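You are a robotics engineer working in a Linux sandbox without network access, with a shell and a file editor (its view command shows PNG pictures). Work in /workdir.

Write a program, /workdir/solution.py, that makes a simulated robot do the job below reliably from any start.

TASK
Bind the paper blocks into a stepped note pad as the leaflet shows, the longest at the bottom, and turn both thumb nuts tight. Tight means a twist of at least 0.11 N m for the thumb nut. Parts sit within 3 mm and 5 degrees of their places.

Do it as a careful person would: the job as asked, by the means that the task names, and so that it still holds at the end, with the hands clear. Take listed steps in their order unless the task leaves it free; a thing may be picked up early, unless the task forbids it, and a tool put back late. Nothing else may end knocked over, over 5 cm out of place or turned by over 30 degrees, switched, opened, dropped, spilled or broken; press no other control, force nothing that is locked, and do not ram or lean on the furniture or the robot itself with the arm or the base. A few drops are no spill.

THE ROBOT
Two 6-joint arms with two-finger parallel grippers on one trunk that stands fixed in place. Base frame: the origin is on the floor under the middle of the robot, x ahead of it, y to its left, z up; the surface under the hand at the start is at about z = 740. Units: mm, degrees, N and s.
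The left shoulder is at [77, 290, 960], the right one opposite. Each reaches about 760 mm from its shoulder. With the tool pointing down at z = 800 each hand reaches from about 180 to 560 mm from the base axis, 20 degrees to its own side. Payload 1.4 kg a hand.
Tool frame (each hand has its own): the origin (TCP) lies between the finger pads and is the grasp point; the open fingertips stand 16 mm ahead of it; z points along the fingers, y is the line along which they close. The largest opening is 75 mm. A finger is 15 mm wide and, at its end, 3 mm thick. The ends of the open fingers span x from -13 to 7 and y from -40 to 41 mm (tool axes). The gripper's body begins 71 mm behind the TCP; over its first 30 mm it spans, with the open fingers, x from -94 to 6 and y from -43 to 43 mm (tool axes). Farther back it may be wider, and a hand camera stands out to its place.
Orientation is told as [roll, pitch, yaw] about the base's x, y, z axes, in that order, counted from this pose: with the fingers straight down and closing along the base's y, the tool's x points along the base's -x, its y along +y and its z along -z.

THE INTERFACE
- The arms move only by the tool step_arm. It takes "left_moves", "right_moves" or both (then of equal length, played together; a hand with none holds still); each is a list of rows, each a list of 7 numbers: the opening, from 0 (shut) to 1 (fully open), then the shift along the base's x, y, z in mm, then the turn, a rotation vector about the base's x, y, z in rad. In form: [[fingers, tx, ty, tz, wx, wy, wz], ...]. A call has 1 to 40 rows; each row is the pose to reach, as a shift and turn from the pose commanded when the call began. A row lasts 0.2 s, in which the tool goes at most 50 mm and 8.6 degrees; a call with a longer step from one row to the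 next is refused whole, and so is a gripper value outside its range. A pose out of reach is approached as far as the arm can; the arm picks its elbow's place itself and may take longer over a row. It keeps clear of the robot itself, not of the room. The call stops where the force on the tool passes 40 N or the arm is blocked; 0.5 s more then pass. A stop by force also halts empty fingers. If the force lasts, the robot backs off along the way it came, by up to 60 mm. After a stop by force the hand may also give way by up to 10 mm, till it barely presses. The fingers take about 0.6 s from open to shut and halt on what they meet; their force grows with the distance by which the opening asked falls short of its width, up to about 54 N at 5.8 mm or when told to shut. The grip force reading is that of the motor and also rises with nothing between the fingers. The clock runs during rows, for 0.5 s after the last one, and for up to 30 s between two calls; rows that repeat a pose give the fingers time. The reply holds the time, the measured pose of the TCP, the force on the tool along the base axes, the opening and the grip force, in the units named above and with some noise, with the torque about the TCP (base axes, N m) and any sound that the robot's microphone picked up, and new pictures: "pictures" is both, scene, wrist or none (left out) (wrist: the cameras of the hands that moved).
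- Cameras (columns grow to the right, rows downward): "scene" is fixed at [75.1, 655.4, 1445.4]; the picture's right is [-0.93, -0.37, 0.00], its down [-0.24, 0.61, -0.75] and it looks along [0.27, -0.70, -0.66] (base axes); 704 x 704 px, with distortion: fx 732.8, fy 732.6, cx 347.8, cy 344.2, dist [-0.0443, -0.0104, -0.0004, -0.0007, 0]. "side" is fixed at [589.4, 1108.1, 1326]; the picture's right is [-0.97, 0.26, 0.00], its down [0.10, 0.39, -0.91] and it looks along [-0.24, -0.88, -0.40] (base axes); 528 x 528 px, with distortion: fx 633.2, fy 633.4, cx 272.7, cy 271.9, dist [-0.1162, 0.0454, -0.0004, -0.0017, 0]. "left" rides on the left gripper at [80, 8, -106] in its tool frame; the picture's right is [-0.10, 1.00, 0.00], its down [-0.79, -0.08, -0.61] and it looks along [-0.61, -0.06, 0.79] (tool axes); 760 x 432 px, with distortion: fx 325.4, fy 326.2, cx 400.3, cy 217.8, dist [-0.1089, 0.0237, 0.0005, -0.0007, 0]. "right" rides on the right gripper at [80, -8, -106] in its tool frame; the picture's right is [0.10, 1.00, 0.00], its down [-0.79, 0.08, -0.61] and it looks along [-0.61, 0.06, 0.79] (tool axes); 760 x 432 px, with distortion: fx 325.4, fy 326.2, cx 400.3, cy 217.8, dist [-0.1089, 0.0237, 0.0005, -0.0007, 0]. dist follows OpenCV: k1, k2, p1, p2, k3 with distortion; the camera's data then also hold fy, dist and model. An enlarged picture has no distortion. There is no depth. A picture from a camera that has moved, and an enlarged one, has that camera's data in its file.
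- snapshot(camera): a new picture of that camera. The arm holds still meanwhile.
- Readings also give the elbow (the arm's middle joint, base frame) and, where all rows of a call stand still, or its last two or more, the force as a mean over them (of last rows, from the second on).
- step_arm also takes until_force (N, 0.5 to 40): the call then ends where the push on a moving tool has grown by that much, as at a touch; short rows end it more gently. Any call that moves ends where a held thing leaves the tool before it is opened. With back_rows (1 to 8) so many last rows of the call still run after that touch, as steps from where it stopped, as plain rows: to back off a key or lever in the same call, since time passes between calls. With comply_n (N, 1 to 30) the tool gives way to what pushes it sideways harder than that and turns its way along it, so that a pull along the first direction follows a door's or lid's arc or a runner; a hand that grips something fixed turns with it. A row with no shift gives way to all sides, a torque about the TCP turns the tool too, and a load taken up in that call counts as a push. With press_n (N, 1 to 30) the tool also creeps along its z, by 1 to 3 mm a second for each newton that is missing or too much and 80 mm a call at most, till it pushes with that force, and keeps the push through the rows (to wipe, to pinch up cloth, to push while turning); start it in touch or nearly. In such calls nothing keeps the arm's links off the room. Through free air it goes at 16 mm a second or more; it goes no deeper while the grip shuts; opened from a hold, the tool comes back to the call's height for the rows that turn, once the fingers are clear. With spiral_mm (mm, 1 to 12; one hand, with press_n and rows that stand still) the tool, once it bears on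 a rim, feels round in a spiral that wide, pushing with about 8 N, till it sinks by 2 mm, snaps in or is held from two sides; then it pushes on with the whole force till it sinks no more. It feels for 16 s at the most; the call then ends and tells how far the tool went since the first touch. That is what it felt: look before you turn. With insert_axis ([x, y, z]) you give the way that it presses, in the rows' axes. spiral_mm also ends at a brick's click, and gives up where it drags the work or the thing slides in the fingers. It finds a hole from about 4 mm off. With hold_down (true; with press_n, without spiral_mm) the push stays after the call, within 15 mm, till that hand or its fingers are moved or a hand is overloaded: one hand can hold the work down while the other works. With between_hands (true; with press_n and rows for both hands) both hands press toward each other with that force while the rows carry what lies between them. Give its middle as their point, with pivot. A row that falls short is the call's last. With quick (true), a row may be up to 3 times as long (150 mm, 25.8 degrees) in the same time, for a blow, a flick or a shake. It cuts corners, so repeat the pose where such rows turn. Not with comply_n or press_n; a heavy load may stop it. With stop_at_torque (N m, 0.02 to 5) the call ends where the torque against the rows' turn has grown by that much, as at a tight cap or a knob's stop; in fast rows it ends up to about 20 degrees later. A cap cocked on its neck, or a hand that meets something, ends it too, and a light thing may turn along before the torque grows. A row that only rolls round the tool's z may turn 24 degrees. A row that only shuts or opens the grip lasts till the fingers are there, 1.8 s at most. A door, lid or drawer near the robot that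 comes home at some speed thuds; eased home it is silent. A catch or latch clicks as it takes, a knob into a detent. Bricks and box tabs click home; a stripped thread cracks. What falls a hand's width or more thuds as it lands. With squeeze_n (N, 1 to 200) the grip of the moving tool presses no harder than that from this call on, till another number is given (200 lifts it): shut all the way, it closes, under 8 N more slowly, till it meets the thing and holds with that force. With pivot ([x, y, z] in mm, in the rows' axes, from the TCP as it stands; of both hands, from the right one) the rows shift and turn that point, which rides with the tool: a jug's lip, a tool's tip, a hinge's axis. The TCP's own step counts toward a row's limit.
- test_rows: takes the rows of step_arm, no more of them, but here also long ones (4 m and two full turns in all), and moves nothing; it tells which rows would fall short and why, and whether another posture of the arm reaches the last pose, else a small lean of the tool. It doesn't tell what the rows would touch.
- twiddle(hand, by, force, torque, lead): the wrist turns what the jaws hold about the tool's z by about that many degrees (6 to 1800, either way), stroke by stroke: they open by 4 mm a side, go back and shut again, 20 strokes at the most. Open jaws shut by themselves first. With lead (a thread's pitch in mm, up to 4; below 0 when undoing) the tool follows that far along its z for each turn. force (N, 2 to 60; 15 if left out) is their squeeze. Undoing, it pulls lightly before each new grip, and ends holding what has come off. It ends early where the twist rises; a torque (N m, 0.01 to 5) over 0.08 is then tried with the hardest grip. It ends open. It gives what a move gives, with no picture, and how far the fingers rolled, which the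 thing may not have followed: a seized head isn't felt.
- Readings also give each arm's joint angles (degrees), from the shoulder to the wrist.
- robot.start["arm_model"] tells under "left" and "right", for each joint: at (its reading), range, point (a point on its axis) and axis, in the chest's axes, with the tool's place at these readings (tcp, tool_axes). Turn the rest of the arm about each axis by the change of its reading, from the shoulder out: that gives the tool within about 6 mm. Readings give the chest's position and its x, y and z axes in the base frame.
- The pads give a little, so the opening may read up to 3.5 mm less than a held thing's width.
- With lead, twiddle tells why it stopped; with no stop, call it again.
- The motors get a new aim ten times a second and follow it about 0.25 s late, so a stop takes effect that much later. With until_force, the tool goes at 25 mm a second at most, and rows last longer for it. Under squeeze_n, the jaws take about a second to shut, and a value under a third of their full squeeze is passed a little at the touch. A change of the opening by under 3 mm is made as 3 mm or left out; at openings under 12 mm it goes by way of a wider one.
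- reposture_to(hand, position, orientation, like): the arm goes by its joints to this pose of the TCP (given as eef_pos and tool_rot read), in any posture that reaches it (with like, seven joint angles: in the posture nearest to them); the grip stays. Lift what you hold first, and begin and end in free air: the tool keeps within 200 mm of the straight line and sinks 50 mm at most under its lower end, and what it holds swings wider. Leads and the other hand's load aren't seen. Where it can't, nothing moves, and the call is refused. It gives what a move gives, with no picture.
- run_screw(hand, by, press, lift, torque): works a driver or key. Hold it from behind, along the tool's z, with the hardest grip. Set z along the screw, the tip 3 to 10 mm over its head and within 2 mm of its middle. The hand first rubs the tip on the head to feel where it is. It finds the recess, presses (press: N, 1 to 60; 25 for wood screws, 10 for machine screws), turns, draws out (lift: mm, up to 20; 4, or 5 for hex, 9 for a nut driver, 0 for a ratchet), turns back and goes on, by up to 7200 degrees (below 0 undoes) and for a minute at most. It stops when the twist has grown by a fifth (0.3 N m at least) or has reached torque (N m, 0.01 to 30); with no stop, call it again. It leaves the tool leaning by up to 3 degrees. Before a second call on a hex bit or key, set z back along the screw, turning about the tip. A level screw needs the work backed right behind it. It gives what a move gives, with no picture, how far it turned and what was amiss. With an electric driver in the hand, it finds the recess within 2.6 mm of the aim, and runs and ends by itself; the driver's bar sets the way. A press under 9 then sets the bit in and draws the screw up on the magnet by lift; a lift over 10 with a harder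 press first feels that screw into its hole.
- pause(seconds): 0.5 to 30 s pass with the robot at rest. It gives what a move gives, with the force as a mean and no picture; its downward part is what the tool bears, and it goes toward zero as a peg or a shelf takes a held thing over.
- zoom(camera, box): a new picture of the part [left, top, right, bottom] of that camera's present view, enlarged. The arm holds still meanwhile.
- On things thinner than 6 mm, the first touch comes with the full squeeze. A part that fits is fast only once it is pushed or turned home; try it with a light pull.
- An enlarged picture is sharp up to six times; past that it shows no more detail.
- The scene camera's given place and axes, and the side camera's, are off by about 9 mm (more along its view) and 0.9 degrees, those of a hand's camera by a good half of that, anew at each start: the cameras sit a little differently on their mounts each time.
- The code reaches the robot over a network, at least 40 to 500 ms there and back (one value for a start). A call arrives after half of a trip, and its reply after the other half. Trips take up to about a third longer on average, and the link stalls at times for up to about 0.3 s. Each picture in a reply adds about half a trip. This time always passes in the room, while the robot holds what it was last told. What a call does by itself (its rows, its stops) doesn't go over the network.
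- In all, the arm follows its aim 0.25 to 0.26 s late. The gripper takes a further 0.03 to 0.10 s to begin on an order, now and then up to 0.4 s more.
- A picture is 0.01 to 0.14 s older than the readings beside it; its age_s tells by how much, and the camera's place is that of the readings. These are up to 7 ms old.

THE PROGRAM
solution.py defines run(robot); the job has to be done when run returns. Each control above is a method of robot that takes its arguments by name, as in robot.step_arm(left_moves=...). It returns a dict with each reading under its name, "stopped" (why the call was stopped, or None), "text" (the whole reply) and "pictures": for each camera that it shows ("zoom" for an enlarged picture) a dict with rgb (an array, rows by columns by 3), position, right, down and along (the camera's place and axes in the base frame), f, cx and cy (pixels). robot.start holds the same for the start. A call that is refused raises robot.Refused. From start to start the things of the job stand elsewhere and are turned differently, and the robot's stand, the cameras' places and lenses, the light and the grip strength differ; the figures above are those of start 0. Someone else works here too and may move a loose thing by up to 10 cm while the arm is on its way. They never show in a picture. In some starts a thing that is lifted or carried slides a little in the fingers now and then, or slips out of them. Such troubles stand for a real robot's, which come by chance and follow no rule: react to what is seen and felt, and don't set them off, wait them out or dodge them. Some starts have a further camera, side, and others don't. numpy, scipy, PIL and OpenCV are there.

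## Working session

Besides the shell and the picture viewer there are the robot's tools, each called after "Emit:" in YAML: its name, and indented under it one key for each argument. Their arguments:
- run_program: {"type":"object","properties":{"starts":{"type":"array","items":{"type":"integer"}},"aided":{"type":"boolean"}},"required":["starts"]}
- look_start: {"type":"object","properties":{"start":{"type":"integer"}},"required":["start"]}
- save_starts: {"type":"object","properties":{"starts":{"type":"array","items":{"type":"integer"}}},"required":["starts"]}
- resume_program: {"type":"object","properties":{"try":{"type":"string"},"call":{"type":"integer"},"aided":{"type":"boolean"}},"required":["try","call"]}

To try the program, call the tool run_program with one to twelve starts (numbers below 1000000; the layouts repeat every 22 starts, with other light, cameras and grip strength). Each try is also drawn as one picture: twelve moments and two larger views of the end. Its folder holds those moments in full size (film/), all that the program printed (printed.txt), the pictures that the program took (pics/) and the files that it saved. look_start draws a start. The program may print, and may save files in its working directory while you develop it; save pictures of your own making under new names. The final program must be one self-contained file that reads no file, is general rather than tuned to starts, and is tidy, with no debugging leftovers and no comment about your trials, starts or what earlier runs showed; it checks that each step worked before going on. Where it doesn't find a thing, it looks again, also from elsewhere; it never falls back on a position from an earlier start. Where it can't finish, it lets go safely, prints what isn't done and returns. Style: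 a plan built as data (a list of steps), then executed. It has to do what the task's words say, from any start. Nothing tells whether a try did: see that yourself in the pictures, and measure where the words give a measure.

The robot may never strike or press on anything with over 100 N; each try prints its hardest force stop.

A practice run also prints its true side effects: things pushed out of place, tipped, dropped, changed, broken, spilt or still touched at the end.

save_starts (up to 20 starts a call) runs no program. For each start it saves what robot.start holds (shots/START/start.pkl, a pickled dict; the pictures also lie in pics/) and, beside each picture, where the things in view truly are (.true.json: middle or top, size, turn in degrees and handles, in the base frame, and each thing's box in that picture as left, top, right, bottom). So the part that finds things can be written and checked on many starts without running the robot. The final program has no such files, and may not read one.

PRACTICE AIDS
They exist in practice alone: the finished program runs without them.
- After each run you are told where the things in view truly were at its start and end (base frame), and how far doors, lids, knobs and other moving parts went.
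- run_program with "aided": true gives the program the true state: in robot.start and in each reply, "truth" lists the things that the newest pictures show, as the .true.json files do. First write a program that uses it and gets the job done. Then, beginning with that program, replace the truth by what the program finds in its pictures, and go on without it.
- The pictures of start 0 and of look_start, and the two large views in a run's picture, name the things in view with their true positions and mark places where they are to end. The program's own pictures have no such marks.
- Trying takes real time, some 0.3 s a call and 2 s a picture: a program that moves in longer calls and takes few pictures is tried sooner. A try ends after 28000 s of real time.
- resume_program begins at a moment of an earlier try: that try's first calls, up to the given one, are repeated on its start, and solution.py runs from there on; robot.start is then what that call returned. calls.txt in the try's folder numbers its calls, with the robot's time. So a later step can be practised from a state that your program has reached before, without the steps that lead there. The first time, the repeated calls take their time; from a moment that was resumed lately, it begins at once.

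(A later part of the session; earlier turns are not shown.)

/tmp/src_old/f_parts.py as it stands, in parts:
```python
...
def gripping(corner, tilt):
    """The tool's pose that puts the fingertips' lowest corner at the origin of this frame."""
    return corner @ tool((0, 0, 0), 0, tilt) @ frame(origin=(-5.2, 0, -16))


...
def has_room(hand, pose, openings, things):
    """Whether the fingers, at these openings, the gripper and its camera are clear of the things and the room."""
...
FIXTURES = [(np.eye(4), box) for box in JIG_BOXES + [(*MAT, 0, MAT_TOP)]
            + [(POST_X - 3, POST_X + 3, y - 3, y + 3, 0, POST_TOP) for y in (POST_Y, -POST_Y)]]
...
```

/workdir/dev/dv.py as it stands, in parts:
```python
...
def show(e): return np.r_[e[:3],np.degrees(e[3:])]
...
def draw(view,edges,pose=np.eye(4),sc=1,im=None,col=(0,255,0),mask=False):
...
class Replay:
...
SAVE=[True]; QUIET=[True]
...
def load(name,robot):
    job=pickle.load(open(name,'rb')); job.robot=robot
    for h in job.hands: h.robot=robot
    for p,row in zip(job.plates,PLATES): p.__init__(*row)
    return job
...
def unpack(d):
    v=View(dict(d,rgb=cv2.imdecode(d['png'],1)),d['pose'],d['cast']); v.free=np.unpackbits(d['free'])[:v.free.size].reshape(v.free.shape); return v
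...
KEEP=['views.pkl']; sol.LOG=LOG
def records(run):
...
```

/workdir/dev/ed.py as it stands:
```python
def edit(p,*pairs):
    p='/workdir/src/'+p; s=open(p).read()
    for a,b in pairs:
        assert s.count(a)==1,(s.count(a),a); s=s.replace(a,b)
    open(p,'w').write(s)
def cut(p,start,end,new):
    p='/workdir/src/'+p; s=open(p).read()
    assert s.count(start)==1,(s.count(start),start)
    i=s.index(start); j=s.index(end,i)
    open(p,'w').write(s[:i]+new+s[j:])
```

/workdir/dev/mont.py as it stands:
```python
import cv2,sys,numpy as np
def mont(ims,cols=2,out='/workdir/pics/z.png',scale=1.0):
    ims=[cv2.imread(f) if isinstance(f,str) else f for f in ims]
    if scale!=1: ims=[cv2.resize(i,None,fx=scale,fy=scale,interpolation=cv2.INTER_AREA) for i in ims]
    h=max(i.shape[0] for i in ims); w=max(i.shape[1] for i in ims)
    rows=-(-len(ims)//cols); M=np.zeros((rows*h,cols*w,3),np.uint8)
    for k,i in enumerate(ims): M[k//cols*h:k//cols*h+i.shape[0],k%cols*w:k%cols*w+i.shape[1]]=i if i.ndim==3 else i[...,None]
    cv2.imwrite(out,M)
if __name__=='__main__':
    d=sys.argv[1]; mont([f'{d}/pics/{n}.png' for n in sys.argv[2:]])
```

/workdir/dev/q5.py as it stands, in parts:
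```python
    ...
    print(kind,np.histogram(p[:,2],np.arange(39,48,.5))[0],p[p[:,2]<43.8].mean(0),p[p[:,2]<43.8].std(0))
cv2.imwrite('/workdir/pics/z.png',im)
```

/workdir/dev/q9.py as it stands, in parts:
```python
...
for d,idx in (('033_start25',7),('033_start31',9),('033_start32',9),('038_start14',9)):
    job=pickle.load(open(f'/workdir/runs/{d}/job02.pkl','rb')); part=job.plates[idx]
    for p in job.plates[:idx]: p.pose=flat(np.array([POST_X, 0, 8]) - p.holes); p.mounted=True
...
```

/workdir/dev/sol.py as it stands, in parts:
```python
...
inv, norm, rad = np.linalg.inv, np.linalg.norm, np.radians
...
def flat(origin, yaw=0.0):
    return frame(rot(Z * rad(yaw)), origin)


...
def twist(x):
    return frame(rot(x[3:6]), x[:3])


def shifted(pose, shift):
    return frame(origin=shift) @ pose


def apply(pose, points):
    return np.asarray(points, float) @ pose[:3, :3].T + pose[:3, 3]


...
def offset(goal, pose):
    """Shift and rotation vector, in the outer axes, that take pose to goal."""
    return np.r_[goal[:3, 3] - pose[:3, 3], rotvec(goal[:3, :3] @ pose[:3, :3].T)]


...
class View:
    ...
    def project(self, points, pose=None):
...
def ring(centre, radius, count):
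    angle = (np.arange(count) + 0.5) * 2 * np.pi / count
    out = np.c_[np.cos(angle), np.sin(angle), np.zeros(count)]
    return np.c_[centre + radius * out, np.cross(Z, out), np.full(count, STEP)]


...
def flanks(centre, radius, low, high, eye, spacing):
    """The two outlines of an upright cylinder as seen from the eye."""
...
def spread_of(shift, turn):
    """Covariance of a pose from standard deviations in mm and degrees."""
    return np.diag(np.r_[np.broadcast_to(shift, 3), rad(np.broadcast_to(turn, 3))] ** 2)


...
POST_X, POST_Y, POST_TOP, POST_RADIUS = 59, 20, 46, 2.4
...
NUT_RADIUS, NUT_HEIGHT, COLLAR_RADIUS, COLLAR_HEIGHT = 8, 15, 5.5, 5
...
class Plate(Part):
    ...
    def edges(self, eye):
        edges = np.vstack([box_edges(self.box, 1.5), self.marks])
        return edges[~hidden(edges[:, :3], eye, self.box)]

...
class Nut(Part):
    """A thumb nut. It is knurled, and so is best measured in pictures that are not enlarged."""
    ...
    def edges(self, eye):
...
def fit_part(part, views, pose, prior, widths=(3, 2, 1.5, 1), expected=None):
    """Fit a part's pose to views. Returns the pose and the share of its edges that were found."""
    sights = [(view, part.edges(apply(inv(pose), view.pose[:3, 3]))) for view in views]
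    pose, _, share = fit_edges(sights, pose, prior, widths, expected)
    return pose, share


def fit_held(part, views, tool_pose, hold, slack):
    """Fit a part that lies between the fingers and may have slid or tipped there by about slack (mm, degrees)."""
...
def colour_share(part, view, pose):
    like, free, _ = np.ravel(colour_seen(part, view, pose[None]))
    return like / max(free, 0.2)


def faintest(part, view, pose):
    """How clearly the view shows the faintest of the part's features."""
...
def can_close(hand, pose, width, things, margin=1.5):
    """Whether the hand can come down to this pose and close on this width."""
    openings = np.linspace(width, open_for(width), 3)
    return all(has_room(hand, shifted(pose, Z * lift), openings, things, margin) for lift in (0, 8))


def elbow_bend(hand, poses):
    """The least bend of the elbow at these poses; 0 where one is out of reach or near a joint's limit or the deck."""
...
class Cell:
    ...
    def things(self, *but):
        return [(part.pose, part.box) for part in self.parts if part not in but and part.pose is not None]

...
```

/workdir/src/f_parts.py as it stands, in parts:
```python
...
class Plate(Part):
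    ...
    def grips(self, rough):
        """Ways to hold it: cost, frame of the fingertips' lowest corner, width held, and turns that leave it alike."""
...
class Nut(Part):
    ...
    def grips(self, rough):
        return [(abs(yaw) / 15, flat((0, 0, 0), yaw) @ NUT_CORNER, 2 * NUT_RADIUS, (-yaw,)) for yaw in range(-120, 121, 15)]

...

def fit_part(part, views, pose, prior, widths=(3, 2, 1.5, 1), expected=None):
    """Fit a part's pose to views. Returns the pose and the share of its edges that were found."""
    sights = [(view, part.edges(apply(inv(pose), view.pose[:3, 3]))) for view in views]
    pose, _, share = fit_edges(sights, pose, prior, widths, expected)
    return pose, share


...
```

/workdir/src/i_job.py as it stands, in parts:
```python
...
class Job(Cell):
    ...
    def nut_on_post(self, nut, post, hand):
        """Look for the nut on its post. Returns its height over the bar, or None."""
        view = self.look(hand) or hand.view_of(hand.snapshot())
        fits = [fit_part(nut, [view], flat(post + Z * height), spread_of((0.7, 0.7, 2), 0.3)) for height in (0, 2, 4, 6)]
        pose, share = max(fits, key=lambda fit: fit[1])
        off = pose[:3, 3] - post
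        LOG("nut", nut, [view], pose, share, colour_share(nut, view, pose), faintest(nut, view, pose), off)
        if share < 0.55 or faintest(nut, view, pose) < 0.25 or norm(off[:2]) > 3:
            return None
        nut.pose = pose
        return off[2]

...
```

```bash
cd /workdir; sed -n '/== 2 /,/== 3 /p' runs/040_start91/log.txt | grep -v "creep\|sides" | cut -c1-170; echo; sed -n '/== 12 /,$p' runs/040_start91/log.txt | grep -v "creep\|sides" | cut -c1-170 | head -70
```

```text
== 2 put the purple paper block on the posts  call 37 t 202  
identify #16 purple True share 0.82 col 0.73 marks 0.50 [ 29.2 103.5  13.9] 0.60 0.14
  down #17 purple 0.83 [-0.7 -0.9 -1.1] 0.70
grip  purple right 55.40 12.00 [-4.   0.  -4.5]
stopped   stopped in row 9 (right hand): the held thing left the tool; the commanded pose is now the measured one 33.10 [-1.5 -0.6 69.4]
!!   could not put the purple paper block on the posts: the purple paper block slipped out of the right hand
seated #18 purple 0.25 0.81 [ 1.   1.2  0.8  0.  -0.9  1.2]
identify #19 purple True share 0.85 col 0.79 marks 0.57 [ 1.3 -3.4 27.8] -0.02 17.92
identify #20 purple True share 0.83 col 0.78 marks 0.41 [ 0.8 -3.2 27.9] -0.12 17.94
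  down #21 purple 0.84 [-0.5  0.5 -0.5] 0.75
grip  purple right 55.40 12.00 [-4.   0.  -4.5]
inspect #22 purple 0.61 0.83 slip [-0.6 -0.1  0.1  0.1  0.   0.4] at [56.7 -1.4 59.8  0.   0.1  0.1]
inspect #23 purple 0.66 0.82 slip [ 0.3  0.  -0.1  0.   0.1  0. ] at [59.5 -0.3 54.4  0.4 -0.6  0.1]
inspect #24 purple 0.64 0.82 slip [ 0.1  0.   0.   0.1 -0.7 -0. ] at [59.   0.7 43.2 -0.7 -0.3  0.3]
seated #25 purple 0.81 0.76 [-0.4  0.2 -0.4 -0.  -0.8 -0.1]
== 3 put the blue paper block on the posts  call 91 t 293  

== 12 screw the left thumb nut down  call 418 t 815  
identify #89 thumb  True share 0.81 col 0.78 marks 0.56 [-177.2  -60.3    0.7] -0.01 0.01
  down #90 thumb  0.71 [-1.  -0.3  0.9] 0.58
grip  thumb  right 15.10 12.00 [-2.   0.   5.5]
inspect #91 thumb  0.69 0.71 slip [-0.2 -0.1  1.3  0.2 -5.9  0. ] at [58.6 19.  59.9  2.3 -5.5 50.4]
!!   could not screw the left thumb nut down: the thumb nut does not go onto the posts
inspect #92 thumb  0.61 0.73 slip [ 0.3 -0.  -0.3  0.4 -0.1  0. ] at [ 0.5 80.7 26.   0.8 -0.2  0.1]
identify #93 thumb  True share 0.78 col 0.78 marks 0.43 [ 0.6 80.9  3.9] -0.00 0.01
  down #94 thumb  0.74 [-0.1  0.4 -0.7] 0.73
grip  thumb  right 15.10 12.00 [-2.   0.   5.5]
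inspect #95 thumb  0.68 0.72 slip [ 0.6 -0.1  2.   0.1 -5.6  0. ] at [60.5 18.4 60.7  2.3 -4.8 50.7]
!!   could not screw the left thumb nut down: the thumb nut does not go onto the posts
inspect #96 thumb  0.69 0.71 slip [-0.2 -0.   0.3  0.2 -0.2  0. ] at [-1.7 81.  23.6  0.5 -0.3  0.1]
identify #97 thumb  True share 0.77 col 0.74 marks 0.46 [-0.9 81.7  4. ] -0.01 0.01
  down #98 thumb  0.73 [-0.8  0.3  0.2] 0.72
grip  thumb  right 15.10 12.00 [-2.   0.   5.5]
inspect #99 thumb  0.69 0.73 slip [-0.  -0.   1.6  0.3 -6.   0. ] at [59.5 19.3 61.7  2.5 -5.5 50.9]
!!   could not screw the left thumb nut down: the thumb nut does not go onto the posts
inspect #100 thumb  0.63 0.70 slip [ 0.1  0.  -0.   0.4 -0.1  0. ] at [-1.  80.7 25.9  0.6 -0.5 -0.2]
identify #101 thumb  True share 0.74 col 0.77 marks 0.44 [ 0.1 81.8  4. ] -0.01 0.02
  down #102 thumb  0.70 [-0.2 -0.1  0.8] 0.72
grip  thumb  right 15.10 12.00 [-2.   0.   5.5]
inspect #103 thumb  0.70 0.71 slip [ 0.3 -0.1  3.1  0.  -5.9  0. ] at [58.  20.2 64.8  2.6 -5.4 50.7]
!!   could not screw the left thumb nut down: the thumb nut does not go onto the posts
inspect #104 thumb  0.62 0.71 slip [ 0.   0.   0.1  0.5 -0.2  0. ] at [-0.3 79.2 24.4  0.8 -0.6  0. ]
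!!   not done: screw the left thumb nut down; screw the right thumb nut down; tighten the right thumb nut; tighten the left thumb nut; take the hands clear
```

```bash
cd /workdir; for f in runs/038_start*/log.txt runs/040_start*/log.txt; do grep -v "creep\|sides" $f | awk -v f=$(basename $(dirname $f)) '/^grip  thumb/{g=$3" "$4" "$5; getline; print f, g, $0}' | cut -c1-150; done
```

```text
038_start0 left 15.30 21.00 inspect #92 thumb  0.66 0.73 slip [-0.1  0.1  0.6  0.2  1.1 -0. ] at [ 58.1  20.9  60.4   0.7   1.3 -20.7]
038_start0 right 15.00 21.00 inspect #104 thumb  0.66 0.72 slip [ 0.8 -0.3 -0.6  0.1  1.4  0. ] at [ 59.8 -22.2  56.7  -0.5   1.9  43.6]
038_start1 left 15.00 30.00 inspect #111 thumb  0.67 0.78 slip [-1.6  0.2  0.6  0.1  1.1 -0. ] at [ 58.3  21.1  63.4   0.1   0.9 -16.8]
038_start1 right 15.00 30.00 inspect #123 thumb  0.67 0.75 slip [-0.2 -0.7  1.2 -0.3  0.9  0. ] at [ 58.9 -17.8  60.3  -0.8   0.9  43.4]
038_start12 left 14.90 33.00 inspect #91 thumb  0.63 0.77 slip [ 0.4  0.2 -0.5  0.3  0.7  0. ] at [ 58.4  18.8  60.2   0.4   0.6 -16.5]
038_start12 right 14.90 30.00 inspect #103 thumb  0.70 0.75 slip [ 0.7 -0.   1.  -0.3  0.8 -0. ] at [ 57.7 -17.5  60.   -0.6   0.9  43.2]
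038_start13 right 14.90 27.00 inspect #110 thumb  0.67 0.73 slip [ 1.2 -0.2 -0.6 -0.5  0.8  0. ] at [61.9 22.5 58.8 -0.6  0.2 39.8]
038_start13 right 14.90 27.00 inspect #124 thumb  0.67 0.72 slip [ 3.6  0.1 -0.7  0.7 -4.4  0. ] at [58.4 19.3 54.6  1.8 -3.  39.6]
038_start18 left 15.00 21.00 inspect #100 thumb  0.75 0.60 slip [ 1.9  0.3  0.3  0.1 -6.   0. ] at [ 59.8  19.9  58.   -1.   -5.9 -19.8]
038_start18 right 15.00 21.00 inspect #111 thumb  0.65 0.74 slip [ 0.9 -0.1 -0.6 -0.2  1.5  0. ] at [ 59.6 -19.3  57.8  -0.6   1.5  46.1]
038_start2 right 14.90 33.00 inspect #99 thumb  0.70 0.78 slip [0.7 0.2 0.6 2.  0.7 0. ] at [60.5 21.2 60.5  1.6  1.5 43.7]
038_start2 right 14.90 27.00 inspect #112 thumb  0.69 0.75 slip [ 1.1 -0.  -0.4 -0.   1.1 -0. ] at [ 60.7 -20.   57.3  -0.6   1.3  39.8]
038_start21 left 15.00 27.00 inspect #93 thumb  0.69 0.72 slip [-1.   0.3 -0.2 -0.   1.3 -0. ] at [ 59.6  20.4  60.2   0.2   1.4 -17.7]
038_start21 right 15.20 33.00 inspect #105 thumb  0.65 0.78 slip [ 0.9 -0.2  0.4 -0.4  0.6  0. ] at [ 57.5 -15.7  59.9  -0.8   0.7  41.6]
038_start5 left 15.10 36.00 inspect #92 thumb  0.72 0.68 slip [-0.6  0.5 -0.2 -0.2  0.7 -0. ] at [ 57.3  18.3  60.   -0.1   0.7 -10.3]
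038_start5 left 14.90 36.00 inspect #104 thumb  0.70 0.77 slip [0.6 0.1 0.2 0.2 0.6 0. ] at [ 58.1 -22.3  59.2   0.4   0.3 -13.5]
038_start7 left 14.80 24.00 inspect #89 thumb  0.74 0.74 slip [ 0.5  0.1  0.3  0.2  0.9 -0. ] at [ 61.3  22.   60.5   0.5   0.5 -12.8]
038_start7 left 15.10 27.00 inspect #100 thumb  0.70 0.59 slip [-0.   0.1 -1.1  0.1  1.   0. ] at [ 58.3 -21.9  54.3   0.3   1.1 -16.9]
040_start53 left 14.90 27.00 inspect #90 thumb  0.62 0.78 slip [ 0.9  0.2  1.2  0.2  0.5 -0. ] at [ 58.6  19.9  59.8   0.6   0.8 -14.1]
040_start53 left 15.20 30.00 inspect #102 thumb  0.56 0.75 slip [ 0.4  0.4 -0.1  0.9  0.3  0. ] at [ 59.  -20.1  59.1   0.9   0.7 -17.8]
040_start55 right 15.10 30.00 inspect #85 thumb  0.68 0.76 slip [-0.3 -0.2 -0.3 -0.1  1.2  0. ] at [59.  20.5 57.6 -0.6  1.2 41. ]
040_start55 right 15.10 27.00 inspect #97 thumb  0.68 0.76 slip [ 0.4 -0.1  2.5 -0.3  1.   0. ] at [ 56.9 -19.3  59.1  -0.3   1.   37.4]
040_start57 right 14.90 27.00 inspect #92 thumb  0.69 0.78 slip [ 0.9 -0.   0.5 -0.4  1.1  0. ] at [60.8 22.1 59.  -1.   0.5 42.5]
040_start57 right 14.90 21.00 inspect #104 thumb  0.72 0.78 slip [-0.1 -0.   1.3 -0.3  1.1  0. ] at [ 59.4 -19.5  58.7  -1.    0.9  38.8]
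040_start58 right 15.00 24.00 inspect #88 thumb  0.70 0.75 slip [ 0.3 -0.1  0.3 -0.2  1.2  0. ] at [58.2 22.2 59.3 -0.5  0.8 37.7]
040_start58 right 15.00 21.00 inspect #100 thumb  0.68 0.77 slip [ 0.6  0.1  0.1 -0.3  1.5 -0. ] at [ 60.4 -18.9  57.6  -0.7   1.   34.1]
040_start59 left 14.90 24.00 inspect #89 thumb  0.78 0.77 slip [ 0.   0.1 -0.1  0.4  1.1 -0. ] at [ 61.4  21.   59.1   0.6   0.7 -24. ]
040_start59 right 14.90 15.00 inspect #100 thumb  0.67 0.71 slip [ 0.7 -0.2  1.2  0.7 -5.9 -0.1] at [ 60.2 -21.6  59.7   2.5  -5.1  41.1]
040_start59 right 14.90 15.00 inspect #108 thumb  0.69 0.69 slip [-0.1 -0.1  0.6 -0.6  1.1  0. ] at [ 58.3 -22.9  59.4  -1.4   1.2  41.7]
040_start60 left 14.80 27.00 inspect #86 thumb  0.71 0.76 slip [ 0.4  0.2  0.1  0.1  1.1 -0. ] at [ 60.1  18.9  58.6  -0.    1.  -16. ]
040_start60 right 14.80 33.00 inspect #97 thumb  0.68 0.78 slip [ 1.8 -0.1 -0.1 -0.4  0.6  0. ] at [ 58.9 -19.   58.   -0.6   1.   43.9]
040_start61 right 14.90 27.00 inspect #88 thumb  0.62 0.71 slip [ 0.2 -0.  -1.5 -0.2  1.1  0. ] at [60.5 20.5 61.2 -0.8  0.9 36.8]
040_start61 right 14.90 24.00 inspect #100 thumb  0.61 0.72 slip [ 0.6  0.  -0.1 -0.2  1.2  0. ] at [ 58.6 -19.9  58.4  -0.4   1.2  32.6]
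040_start91 right 15.10 12.00 inspect #91 thumb  0.69 0.71 slip [-0.2 -0.1  1.3  0.2 -5.9  0. ] at [58.6 19.  59.9  2.3 -5.5 50.4]
040_start91 right 15.10 12.00 inspect #95 thumb  0.68 0.72 slip [ 0.6 -0.1  2.   0.1 -5.6  0. ] at [60.5 18.4 60.7  2.3 -4.8 50.7]
040_start91 right 15.10 12.00 inspect #99 thumb  0.69 0.73 slip [-0.  -0.   1.6  0.3 -6.   0. ] at [59.5 19.3 61.7  2.5 -5.5 50.9]
040_start91 right 15.10 12.00 inspect #103 thumb  0.70 0.71 slip [ 0.3 -0.1  3.1  0.  -5.9  0. ] at [58.  20.2 64.8  2.6 -5.4 50.7]
```

View /workdir/runs/040_start91/dbg/091.jpg

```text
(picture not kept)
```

```bash
cd /workdir/dev; cat > u3.py <<'EOF'
from dv import *
SAVE[0]=False; KEEP[0]=None; sol.LOG=lambda *a:None
R=[r for r in records('040_start91') if r[2]=='inspect' and r[3]=='thumb nut']
d,n,tag,name,vs,pose,a=R[0]; views=[unpack(v) for v in vs]; part=Nut()
before=pose@inv(twist(a[3]))
p2,s2=fit_part(part,views,before,spread_of((3,0.6,3),0.3),(4,3,2,1.5,1))
print(s2,show(offset(inv(before)@p2,np.eye(4))),a[1])
ims=[]
for p in (None,pose,p2):
    v=views[1]; c=v.project(apply(pose,[Z*8]))[0].astype(int)
    im=draw(v,part.edges(apply(inv(p),v.pose[:3,3])) if p is not None else np.zeros((1,7)),p if p is not None else pose,sc=4)
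    ims.append(im[(c[1]-85)*4:(c[1]+85)*4,(c[0]-70)*4:(c[0]+70)*4])
mont(ims,cols=3,out='/workdir/pics/z.png')
EOF
python3 u3.py
```

```text
0.6742659158763508 [ 0.15 -0.    0.25 -0.1   0.06  0.  ] 0.7092097297980959
```

View /workdir/pics/z.png

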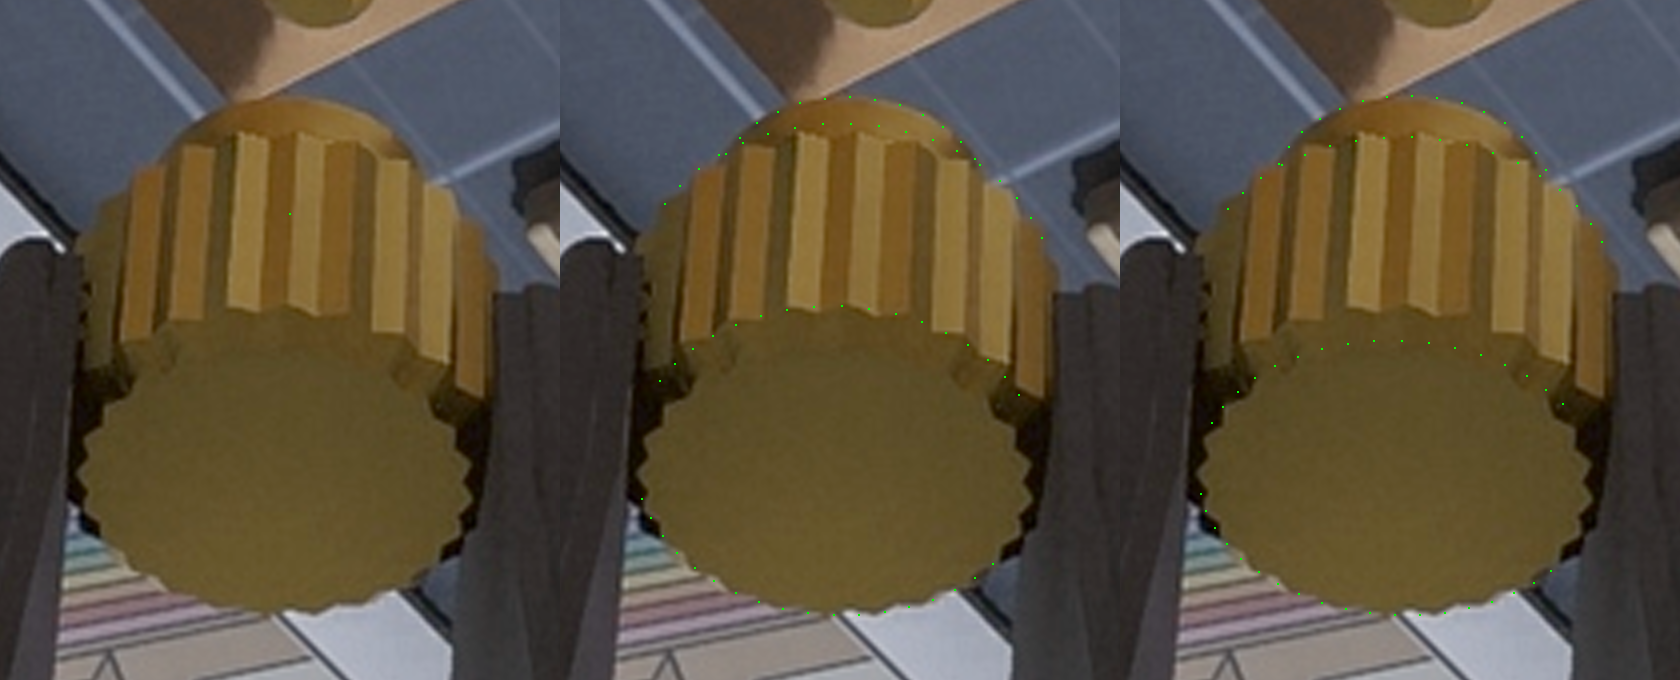

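```bash
cd /workdir/dev; cat > u4.py <<'EOF'
from dv import *
SAVE[0]=False; KEEP[0]=None; sol.LOG=lambda *a:None
from multiprocessing import Pool
def mk(kind,H=13.7):
    class N(Nut):
        def edges(self, eye):
            if kind==0: return Nut.edges(self,eye)
            rims = np.vstack([ring(np.zeros(3), COLLAR_RADIUS, 36), ring(Z * COLLAR_HEIGHT, NUT_RADIUS - 0.15, 48)])
            face=lambda r:((eye - r[:, :3]) * r[:, :3] * (1, 1, 0)).sum(1) > 0
            edges = np.vstack([rims[face(rims)], flanks(np.zeros(3), COLLAR_RADIUS, 0, COLLAR_HEIGHT, eye, 0.7)])
            sight = eye - edges[:, :3]
            under = edges[:, :2] + sight[:, :2] * (COLLAR_HEIGHT - edges[:, 2:3]) / np.maximum(sight[:, 2:], 1e-3)
            top=ring(Z * NUT_HEIGHT, NUT_RADIUS - 0.7, 48); kn=ring(Z*H,NUT_RADIUS-0.15,48)
            return np.vstack([edges[norm(under, axis=1) > NUT_RADIUS - 0.3], top if kind==1 else top[~face(top)], kn[face(kn)],
                          flanks(np.zeros(3), NUT_RADIUS - 0.1, COLLAR_HEIGHT, NUT_HEIGHT - 1, eye, 1)])
    return N()
R=[]; last=None
for r in records('038')+records('040'):
    if r[3]=='thumb nut' and r[2]=='inspect' and last=='down': R.append(r)
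    last=r[2]
mounts={}
def one(r):
    d,n,tag,name,vs,pose,a=r; views=[unpack(v) for v in vs]
    job=pickle.load(open(f'/workdir/runs/{d}/job02.pkl','rb'))
    before=pose@inv(twist(a[3])); out=[]
    h=min(job.hands,key=lambda h:abs(apply(inv(views[0].pose@inv(h.mount)),pose[:3,3])[1])); tp=views[0].pose@inv(h.mount)
    for part in (mk(0),mk(1),mk(2),mk(1,14),mk(2,14)):
        fits=[fit_held(part,views,tp,inv(tp)@before,s) for s in (5,14)]
        p,s=max(fits,key=lambda f:f[1]); o=show(offset(inv(before)@p,np.eye(4)))
        out.append((s,o[0],o[2],o[4]))
    return out
res=np.array(Pool(2).map(one,R))
for k in range(res.shape[1]):
    x=res[:,k]; print(k,'share %.2f %.2f'%(x[:,0].min(),x[:,0].mean()),'x %.2f+-%.2f z %.2f+-%.2f'%(x[:,1].mean(),x[:,1].std(),x[:,2].mean(),x[:,2].std()),'tip',np.round(x[:,3]).astype(int).tolist(),'%.2f'%np.median(x[:,3]))
EOF
time python3 u4.py
```

```text
0 share 0.59 0.74 x 0.31+-1.26 z 0.52+-1.20 tip [1, 1, 1, 1, 1, 1, 1, -4, -6, 2, 1, 1, 1, 1, 1, 1, 1, 1, 1, 0, 1, 1, 1, 1, 1, 1, 1, -6, -6, -3, 1, 1, 1, -6, -6, -6, -6] 0.78
1 share 0.59 0.74 x 0.39+-0.84 z 0.28+-0.82 tip [1, 1, 1, 1, 1, 1, 1, -4, 1, 1, 1, 1, 1, 1, 1, 1, 1, 1, 1, 1, 2, 1, 1, 1, 1, 1, 1, 1, 1, 1, 1, 1, 1, 1, 1, 1, 1] 1.18
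2 share 0.56 0.74 x 0.34+-0.96 z 0.31+-0.81 tip [1, 1, 1, 1, 1, 1, 1, -5, 1, 1, 1, 1, 1, 1, 4, 1, 1, 1, 1, 1, 2, 1, 1, 1, 1, 1, 1, 1, 1, 1, 1, 1, 1, 1, 1, 0, 1] 1.04
3 share 0.56 0.71 x 0.61+-0.82 z 0.23+-0.90 tip [1, 1, 1, 1, 0, 0, 0, -5, 1, 1, 0, 1, 1, 0, 0, 0, 0, 1, 0, 0, 1, 0, 1, 0, 0, 1, 1, 0, 0, 0, 0, 1, 1, 0, 0, -1, -6] 0.45
4 share 0.58 0.77 x 0.89+-0.81 z 0.08+-0.85 tip [0, 0, 0, 0, 0, 0, 0, -6, 0, 0, 0, 0, 0, 0, 0, 0, 0, 0, -1, -1, 0, 0, 0, -1, 0, 0, 0, 0, -1, 0, 0, 0, 0, 0, 0, -1, 0] -0.18
real	0m47.574s
user	1m19.102s
sys	0m1.821s
```

```bash
cd /workdir/dev; sed -n '1,/return N()/p' u4.py > u5.py; cat >> u5.py <<'EOF'
R=[]; last=None
allr=records('038')+records('040')
for i,r in enumerate(allr):
    if r[2]=='nut' and not r[0].endswith('038_start13'): R.append(r)
def one(r):
    d,n,tag,name,vs,pose,a=r; view=unpack(vs[0]); post=pose[:3,3]-a[-1]; out=[]
    for part in (mk(0),mk(2,13.7),mk(2,13.85),mk(2,14)):
        fits = [fit_part(part, [view], flat(post + Z * height), spread_of((0.7, 0.7, 2), 0.3)) for height in (0, 2, 4, 6)]
        p,s=max(fits,key=lambda f:f[1]); off=p[:3,3]-post; w=(post-view.pose[:3,3])*(1,1,0); w/=norm(w)
        out.append((s,off@w,off@np.cross(Z,w),off[2],faintest(part,view,p),colour_share(part,view,p)))
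    return out
res=np.array(Pool(2).map(one,R))
low=np.median(res[:,:,3],1)<0.9
print(len(R),low.sum())
for k in range(res.shape[1]):
    x=res[:,k]; print(k,'share',np.percentile(x[:,0],[0,1,5,50]),'along %.2f+-%.2f side %.2f+-%.2f'%(x[:,1].mean(),x[:,1].std(),x[:,2].mean(),x[:,2].std()),'z low %.2f+-%.2f'%(x[low,3].mean(),x[low,3].std()),'faint',np.percentile(x[:,4],[0,1,5,50]),'col',np.percentile(x[:,5],[0,1,5,50]))
for r,x in zip(R,res):
    if x[0,0]<0.58 or x[0,4]<0.28 or x[3,0]<0.58 or x[3,4]<0.28: print(r[0],r[1],x[0],x[3])
EOF
time python3 u5.py; sed -n '/== 14 /,/== 15 /p' ../runs/040_start60/log.txt | grep -v "creep\|sides" | cut -c1-170
```

```text
346 151
0 share [0.58 0.67 0.72 0.8 ] along -0.19+-0.21 side -0.05+-0.54 z low 0.35+-0.29 faint [0.23 0.32 0.38 0.53] col [0.09 0.1  0.23 0.58]
1 share [0.57 0.67 0.71 0.79] along -0.23+-0.22 side -0.05+-0.54 z low 0.35+-0.27 faint [0.23 0.31 0.38 0.53] col [0.09 0.1  0.23 0.58]
2 share [0.58 0.66 0.71 0.79] along -0.23+-0.22 side -0.05+-0.54 z low 0.31+-0.28 faint [0.24 0.32 0.38 0.53] col [0.08 0.11 0.23 0.58]
3 share [0.58 0.67 0.71 0.79] along -0.23+-0.22 side -0.05+-0.54 z low 0.27+-0.28 faint [0.24 0.32 0.38 0.53] col [0.08 0.11 0.23 0.58]
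040_start53 111 [ 0.58 -0.24 -0.28  0.25  0.55  0.22] [ 0.58 -0.31 -0.29  0.15  0.56  0.22]
040_start60 108 [ 0.81 -0.04 -0.07  0.31  0.23  0.5 ] [ 0.78  0.06 -0.04  0.21  0.24  0.49]
== 14 tighten the right thumb nut  call 601 t 1675  
nut #106 thumb  0.77 0.67 0.51 [-0.2 -0.3  1. ]
nut #107 thumb  0.83 0.64 0.57 [-0.1 -0.3  1.3]
stroke   55 0.20 14.60 109.89 0.04 [0.5 0.3 1. ] False [([30.0, 787.0], -21.0), ([-10.0, 787.0], 104.0)]
stroke   55 0.20 14.60 109.75 0.04 [ 0.3 -0.7 -0.4] False [([29.0, 787.0], -21.0), ([-11.0, 787.0], -6.0)]
stroke   55 0.20 14.80 109.91 0.04 [ 0.9 -1.3 -0. ] False [([29.0, 787.0], -21.0), ([-11.0, 787.0], -116.0)]
stroke   55 0.20 14.60 110.11 0.05 [ 0.1 -0.3  0.2] False [([29.0, 787.0], -21.0), ([-11.0, 786.0], 134.0)]
stopped   stopped in row 12 (right hand): the torque grew by the amount asked; the commanded pose is now the measured one 14.60 [ 51.9 -20.5  60.7]
stroke   55 0.20 14.60 79.07 -0.05 [0.8 0.4 0.2] True [([31.0, 787.0], -20.0), ([-9.0, 786.0], 55.0)]
stroke   55 0.45 14.40 48.14 0.23 [-6.3 -1.5 -2.7] False [([29.0, 787.0], -21.0), ([-11.0, 786.0], 28.0)]
stopped   stopped in row 2 (right hand): the torque grew by the amount asked; the commanded pose is now the measured one 14.80 [ 58.3 -27.5  60.9]
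stroke   55 0.20 14.80 0.91 -0.04 [0.  0.5 0.7] True [([31.0, 787.0], -20.0), ([-9.0, 786.0], 31.0)]
stroke   55 0.45 14.40 49.35 0.00 [-5.5 -1.5 -0.6] False [([29.0, 787.0], -20.0), ([-11.0, 786.0], 17.0)]
stopped   stopped in row 2 (right hand): the torque grew by the amount asked; the commanded pose is now the measured one 14.60 [ 58.7 -27.6  60.5]
stroke   55 0.15 14.60 1.65 -0.07 [0.4 0.4 0.3] True [([31.0, 787.0], -20.0), ([-9.0, 786.0], 17.0)]
nut #108 thumb  0.82 0.50 0.25 [0.1 0.  0.3]
!!   could not tighten the right thumb nut: the thumb nut is not on its post
nut #109 thumb  0.78 0.63 0.58 [-0.5  0.8  0.8]
nut #110 thumb  0.83 0.64 0.52 [-0.5  0.8  0.5]
nut #111 thumb  0.82 0.60 0.53 [-0.7  0.6  0.8]
nut #112 thumb  0.84 0.35 0.54 [-0.5  0.4  0.6]
nut #113 thumb  0.81 0.65 0.51 [-0.6  0.8  0.6]
nut #114 thumb  0.79 0.59 0.56 [-0.6  0.5  0.8]
stopped   stopped in row 2 (right hand): the torque grew by the amount asked; the commanded pose is now the measured one 14.60 [ 58.  -29.   59.7]
stroke   55 0.20 14.60 2.25 -0.02 [-0.1 -1.1 -1.3] True [([31.0, 787.0], -20.0), ([-9.0, 786.0], 15.0)]
stroke   55 0.45 14.20 49.42 0.06 [-6.2 -2.  -0.1] False [([29.0, 787.0], -21.0), ([-11.0, 786.0], 11.0)]
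stopped   stopped in row 2 (right hand): the torque grew by the amount asked; the commanded pose is now the measured one 14.60 [ 57.5 -25.8  58.8]
stroke   55 0.20 14.60 3.14 -0.06 [-0.5  2.2 -2.1] True [([31.0, 787.0], -20.0), ([-9.0, 786.0], 12.0)]
stroke   55 0.45 14.40 48.35 0.23 [-4.8 -2.5  0.3] False [([29.0, 787.0], -21.0), ([-11.0, 786.0], 8.0)]
stopped   stopped in row 2 (right hand): the torque grew by the amount asked; the commanded pose is now the measured one 14.40 [ 58.2 -27.3  60.1]
stroke   55 0.15 14.40 3.03 -0.06 [ 0.1  0.8 -0.6] True [([31.0, 787.0], -20.0), ([-9.0, 786.0], 9.0)]
nut #115 thumb  0.83 0.60 0.31 [-0.   0.   0.2]
== 15 tighten the left thumb nut  call 705 t 2161  
real	0m43.992s
user	1m19.526s
sys	0m1.958s
```

```bash
cd /workdir/dev; sed -n '1,/return N()/p' u4.py > u6.py; cat >> u6.py <<'EOF'
allr=records('038')+records('040')
R=[r for r,q in zip(allr,allr[1:]) if r[2]=='inspect' and q[2]=='nut' and r[0]==q[0] and r[5][2,3]<46]
def one(r):
    d,n,tag,name,vs,pose,a=r; views=[unpack(v) for v in vs]
    job=pickle.load(open(f'/workdir/runs/{d}/job02.pkl','rb')); out=[]
    h=min(job.hands,key=lambda h:abs(apply(inv(views[0].pose@inv(h.mount)),pose[:3,3])[1])); tp=views[0].pose@inv(h.mount)
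    post=np.array([59,20*np.sign(pose[1,3]),0]); w=(post-views[0].pose[:3,3])*(1,1,0); w/=norm(w)
    for part in (mk(0),mk(2,13.7),mk(2,13.85),mk(2,14)):
        p,s=fit_held(part,views,tp,inv(tp)@pose,5); off=p[:3,3]-post
        out.append((s,off@w,off@np.cross(Z,w),off[2]))
    return out
res=np.array(Pool(2).map(one,R)); print(len(R))
for k in range(res.shape[1]): print(k,res[:,k].mean(0),res[:,k].std(0),res[:,k,3].max())
# negatives: bare posts
N=[r for r in allr if r[2]=='seated' and r[3]=='binding bar']
part=mk(2,14); out=[]
for r in N:
    view=unpack(r[4][0])
    for side in (1,-1):
        post=np.array([59,20*side,39.])
        fits = [fit_part(part, [view], flat(post + Z * height), spread_of((0.7, 0.7, 2), 0.3)) for height in (0, 2, 4, 6)]
        p,s=max(fits,key=lambda f:f[1]); out.append((s,faintest(part,view,p),colour_share(part,view,p)))
out=np.array(out); print(out[np.argsort(-out[:,0])][:12]); print(out.max(0))
EOF
time python3 u6.py
```

```text
31
0 [ 0.76 -0.66  0.   44.2 ] [0.03 0.38 0.37 0.26] 44.80591999539339
1 [ 0.76 -0.77  0.   44.24] [0.03 0.47 0.37 0.3 ] 44.85033034106064
2 [ 0.77 -0.48  0.   44.12] [0.02 0.43 0.37 0.28] 44.6792992422049
3 [ 0.79 -0.18  0.01 43.99] [0.02 0.42 0.38 0.27] 44.63013673359208
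[[ 0.5  -0.04  0.  ]
 [ 0.5   0.19  0.14]
 [ 0.5   0.06  0.  ]
 [ 0.49 -0.01  0.08]
 [ 0.48  0.02  0.04]
 [ 0.46 -0.01  0.07]
 [ 0.45  0.04  0.07]
 [ 0.44 -0.1   0.07]
 [ 0.44  0.02  0.06]
 [ 0.44  0.    0.07]
 [ 0.44  0.09  0.11]
 [ 0.43 -0.07  0.1 ]]
[0.5  0.23 0.14]
real	0m20.549s
user	0m29.366s
sys	0m2.482s
```

```bash
cd /workdir; sed -n '/== 4 /,$p' runs/040_start48/log.txt | grep -v "creep\|sides" | cut -c1-170 | head -20; echo; sed -n '/== 11 /,$p' runs/040_start52/log.txt | grep -v "creep\|sides" | cut -c1-220 | head -8; echo;  sed -n '/== 11 /,$p' runs/040_start50/log.txt | grep -v "creep\|sides" | cut -c1-220 | head -12; echo;  sed -n '/== 7 /,$p' runs/040_start54/log.txt | grep -v "creep\|sides" | cut -c1-220 | head -12
```

```text
== 4 put the teal paper block on the posts  call 112 t 325  
identify #33 teal p True share 0.77 col 0.84 marks 0.45 [  37.8 -104.8   13.9] 1.24 0.23
  down #34 teal p 0.79 [ 0.1  0.2 -1. ] 0.78
grip  teal p left 55.40 36.00 [-8.   0.  -4.5]
!!   could not put the teal paper block on the posts: the left hand cannot reach there
!!   could not lay the teal paper block down: the left hand cannot reach there
!!   could not lay the teal paper block down: the left hand cannot reach there
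!!   could not lay the teal paper block down: the left hand cannot reach there
!!   could not free the hands: the left hand cannot reach there
!!   could not put the teal paper block on the posts: the left hand cannot reach there
!!   could not put the teal paper block on the posts: the left hand cannot reach there
!!   could not put the teal paper block on the posts: the left hand cannot reach there

== 11 put the binding bar on the posts  call 344 t 632  
stopped   row 8 (row 8: the arm would meet the other arm; short by 31.0 mm and 2.0 degrees) 68.00 [ -97.7 -224.9   86.5]
!!   could not put the binding bar on the posts: the left arm was stopped on its way: row 8 (row 8: the arm would meet the other arm; short by 31.0 mm and 2.0 degrees)
stopped   row 1 (row 1: the arm would meet the other arm; short by 34.0 mm and 2.0 degrees) 68.00 [ -97.7 -224.9   86.6]
!!   could not put the binding bar on the posts: the left arm was stopped on its way: row 1 (row 1: the arm would meet the other arm; short by 34.0 mm and 2.0 degrees)
stopped   row 1 (row 1: the arm would meet the other arm; short by 35.0 mm and 2.0 degrees) 68.00 [ -97.7 -224.8   86.6]
!!   could not put the binding bar on the posts: the left arm was stopped on its way: row 1 (row 1: the arm would meet the other arm; short by 35.0 mm and 2.0 degrees)
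stopped   row 1 (row 1: the arm would meet the other arm; short by 34.0 mm and 2.0 degrees) 68.00 [ -97.7 -224.8   86.6]

== 11 put the binding bar on the posts  call 344 t 711  
identify #74 bindin True share 0.62 col 0.58 marks 0.38 [-136.8 -253.7   11.5] 87.88 23.43
aside  bindin left [-130.   -20.     0.8] 30.00
stopped   row 9 (row 9: the arm would meet the other arm; short by 1.0 mm and 6.0 degrees) 35.40 [-143.9 -249.1   89.6]
!!   could not put the binding bar on the posts: the left arm was stopped on its way: row 9 (row 9: the arm would meet the other arm; short by 1.0 mm and 6.0 degrees)
aside  bindin left [-130.   -20.     0.8] 30.00
stopped   row 1 (row 1: the arm would meet the other arm; short by 4.0 mm and 6.0 degrees) 35.40 [-143.5 -248.8   89.9]
!!   could not put the binding bar on the posts: the left arm was stopped on its way: row 1 (row 1: the arm would meet the other arm; short by 4.0 mm and 6.0 degrees)
aside  bindin left [-130.   -20.     0.8] 30.00
stopped   row 1 (row 1: the arm would meet the other arm; short by 4.0 mm and 6.0 degrees) 35.40 [-143.5 -249.    89.9]
!!   could not put the binding bar on the posts: the left arm was stopped on its way: row 1 (row 1: the arm would meet the other arm; short by 4.0 mm and 6.0 degrees)
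aside  bindin left [-130.   -20.     0.8] 30.00

== 7 put the orange paper block on the posts  call 218 t 488  
!!   could not put the orange paper block on the posts: there is no way to take the orange paper block
seated #55 orange 0.63 0.00 [ 3.   0.3 -2.5 -0.1 -0.4 -0.2]
identify #56 orange True share 0.73 col 0.69 marks 0.52 [-107.9  105.    13.9] -1.20 0.09
!!   could not put the orange paper block on the posts: there is no way to take the orange paper block
seated #57 orange 0.64 0.00 [-3.   0.2 -2.6  0.2 -5.4  0.6]
identify #58 orange True share 0.71 col 0.66 marks 0.52 [-107.9  105.    14. ] -1.21 0.10
!!   could not put the orange paper block on the posts: there is no way to take the orange paper block
seated #59 orange 0.66 0.00 [ 3.2  0.3 -2.5  0.  -0.4 -0.1]
identify #60 orange True share 0.73 col 0.69 marks 0.47 [-107.9  105.    14. ] -1.20 0.11
!!   could not put the orange paper block on the posts: there is no way to take the orange paper block
!!   not done: put the orange paper block on the posts; put the red paper block on the posts; put the pink paper block on the posts; put the front cover on the posts; put the binding bar on the posts; screw the left thum
```

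```bash
cd /workdir/dev; python3 - <<'EOF'
from ed import *
cut('f_parts.py','''        rims = np.vstack([ring(np.zeros(3), COLLAR_RADIUS, 36)''','''def fit_part(''','''        def near_side(edges):
            return ((eye - edges[:, :3]) * edges[:, :3] * (1, 1, 0)).sum(1) > 0

        knurl = (COLLAR_HEIGHT, NUT_HEIGHT - 1)
        rims = np.vstack([ring(np.zeros(3), COLLAR_RADIUS, 36)] + [ring(Z * height, NUT_RADIUS - 0.15, 48) for height in knurl])
        edges = np.vstack([rims[near_side(rims)], flanks(np.zeros(3), COLLAR_RADIUS, 0, COLLAR_HEIGHT, eye, 0.7)])
        sight, top = eye - edges[:, :3], ring(Z * NUT_HEIGHT, NUT_RADIUS - 0.7, 48)
        under = edges[:, :2] + sight[:, :2] * np.maximum(COLLAR_HEIGHT - edges[:, 2:3], 0) / np.maximum(sight[:, 2:], 1e-3)
        return np.vstack([edges[norm(under, axis=1) > NUT_RADIUS - 0.3], top[~near_side(top)],
                          flanks(np.zeros(3), NUT_RADIUS - 0.1, *knurl, eye, 1)])


''')
edit('i_job.py',('if share < 0.55 or faintest(nut, view, pose) < 0.25 or norm','if share + faintest(nut, view, pose) < 0.85 or norm'))
EOF
python3 build.py; cat > u7.py <<'EOF'
from dv import *
SAVE[0]=False; KEEP[0]=None; QUIET[0]=False
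job=load('/workdir/runs/040_start54/job07.pkl',None)
part=job.plates[5]; things=FIXTURES+job.things(part); level=job.level
seat = flat(np.array([POST_X, 0, level]) - part.holes); tg=[seat, shifted(seat, Z * (POST_TOP + 12 - level))]
for h in job.hands: print(h.name,h.errors[:6],h.errors[12:15],h.low,h.high)
for cost,corner,width,turns in part.grips(False):
  if corner[2,3]!=-4.5 or corner[0,3]%8 or corner[0,0]<0: continue
  for tilt in (21,24,27,30,33,36,39,42,45):
    grip=gripping(corner,tilt)
    print(corner[0,3],tilt,'close',can_close(job.hands[0],part.pose@grip,width,things),'take',[round(elbow_bend(h,[part.pose@grip,shifted(part.pose@grip,Z*45)])) for h in job.hands],'place',[round(elbow_bend(h,[t@grip for t in tg])) for h in job.hands],has_room(h, shifted(seat@grip, Z * 5), [width], []))
EOF
python3 u7.py | head -60
cat > u8.py <<'EOF'
from dv import *
rp=Replay('040_start48')
for i in range(112,124):
    n,a,r=rp.log[i]
    if 'left_joint angles' in r: print(i,n,r['left_joint angles'],r['left_eef_pos'])
print(rp.start['arm_model']['left']['range'])
EOF
python3 u8.py
```

```text
left [ 0.17 -0.26 -0.34 -1.83  1.08 -1.87] [4.18 0.38 0.86] [-148.  -88.    2.  -88.    2. -118.] [173. 118. 175.  88. 178. 118.]
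right [-0.08  0.01  0.02  3.26  0.28  1.97] [26.39  0.91 -5.97] [-148.  -88.    2.  -88.    2. -118.] [173. 118. 175.  88. 178. 118.]
-24.0 21 close False take [107, 41] place [18, 22] True
-24.0 24 close False take [111, 48] place [38, 39] True
-24.0 27 close False take [114, 53] place [48, 48] True
-24.0 30 close False take [118, 58] place [56, 56] True
-24.0 33 close False take [121, 62] place [62, 62] True
-24.0 36 close False take [124, 66] place [68, 68] True
-24.0 39 close False take [127, 70] place [73, 73] True
-24.0 42 close False take [130, 73] place [78, 77] True
-24.0 45 close False take [133, 76] place [82, 81] True
-16.0 21 close False take [105, 37] place [0, 0] True
-16.0 24 close False take [109, 44] place [30, 32] True
-16.0 27 close False take [112, 51] place [43, 44] True
-16.0 30 close False take [116, 56] place [52, 52] True
-16.0 33 close False take [119, 60] place [59, 59] True
-16.0 36 close False take [122, 64] place [65, 65] True
-16.0 39 close False take [126, 68] place [70, 70] True
-16.0 42 close False take [129, 72] place [75, 75] True
-16.0 45 close False take [132, 75] place [80, 79] True
-8.0 21 close False take [103, 31] place [0, 0] True
-8.0 24 close False take [107, 41] place [0, 15] True
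-8.0 27 close False take [110, 47] place [36, 38] True
-8.0 30 close False take [114, 53] place [47, 48] True
-8.0 33 close False take [117, 58] place [55, 55] True
-8.0 36 close False take [121, 62] place [62, 62] True
-8.0 39 close False take [124, 66] place [67, 67] True
-8.0 42 close False take [127, 70] place [72, 72] True
-8.0 45 close False take [130, 73] place [77, 77] True
0.0 21 close False take [101, 22] place [0, 0] True
0.0 24 close False take [104, 36] place [0, 0] True
0.0 27 close False take [108, 44] place [27, 29] True
0.0 30 close False take [112, 50] place [42, 42] True
0.0 33 close False take [115, 56] place [51, 51] True
0.0 36 close False take [119, 60] place [58, 58] True
0.0 39 close False take [122, 64] place [64, 64] True
0.0 42 close False take [125, 68] place [69, 69] True
0.0 45 close False take [128, 72] place [74, 74] True
8.0 21 close False take [98, 0] place [0, 0] True
8.0 24 close False take [102, 30] place [0, 0] True
8.0 27 close False take [106, 40] place [0, 0] True
8.0 30 close False take [110, 47] place [35, 36] True
8.0 33 close False take [113, 53] place [46, 46] True
8.0 36 close False take [117, 58] place [54, 54] True
8.0 39 close False take [120, 62] place [61, 61] True
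8.0 42 close False take [123, 66] place [66, 66] True
8.0 45 close False take [126, 70] place [71, 71] True
16.0 21 close False take [96, 0] place [0, 0] True
16.0 24 close False take [100, 20] place [0, 0] True
16.0 27 close False take [104, 35] place [0, 0] True
16.0 30 close False take [108, 44] place [24, 27] True
16.0 33 close False take [111, 50] place [40, 41] True
16.0 36 close False take [115, 56] place [49, 50] True
16.0 39 close False take [118, 60] place [57, 57] True
16.0 42 close False take [122, 65] place [63, 63] True
16.0 45 close False take [125, 68] place [68, 69] True
112 step_arm [-10.1, -5.8, 0.0, 112.1, 73.4, 88.7, -8.9] [259.3, 338.7, 970.9]
113 step_arm [37.3, 76.2, 0.0, 24.6, 49.0, 109.9, 33.7] [571.0, -46.9, 811.2]
114 pause [37.4, 76.2, 0.0, 24.6, 49.0, 109.9, 33.8] [570.2, -48.0, 810.9]
115 pause [37.4, 76.2, 0.0, 24.6, 49.0, 109.9, 33.8] [570.1, -48.0, 810.9]
118 step_arm [37.6, 72.3, 0.0, 40.1, 36.5, 110.1, 34.2] [566.6, -47.0, 779.5]
119 step_arm [37.6, 74.9, 0.0, 36.0, 38.8, 110.1, 34.3] [567.0, -48.2, 773.1]
120 step_arm [37.4, 76.9, 0.0, 33.2, 40.3, 110.2, 34.2] [568.6, -46.4, 767.1]
121 pause [37.4, 76.9, 0.0, 33.2, 40.3, 110.2, 34.2] [568.6, -46.4, 767.1]
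123 step_arm [37.4, 77.6, 0.0, 31.7, 41.2, 110.2, 34.2] [569.5, -46.7, 767.4]
[[-148.0, 173.0], [-88.0, 118.0], [0.0, 0.0], [2.0, 175.0], [-88.0, 88.0], [2.0, 178.0], [-118.0, 118.0]]
```

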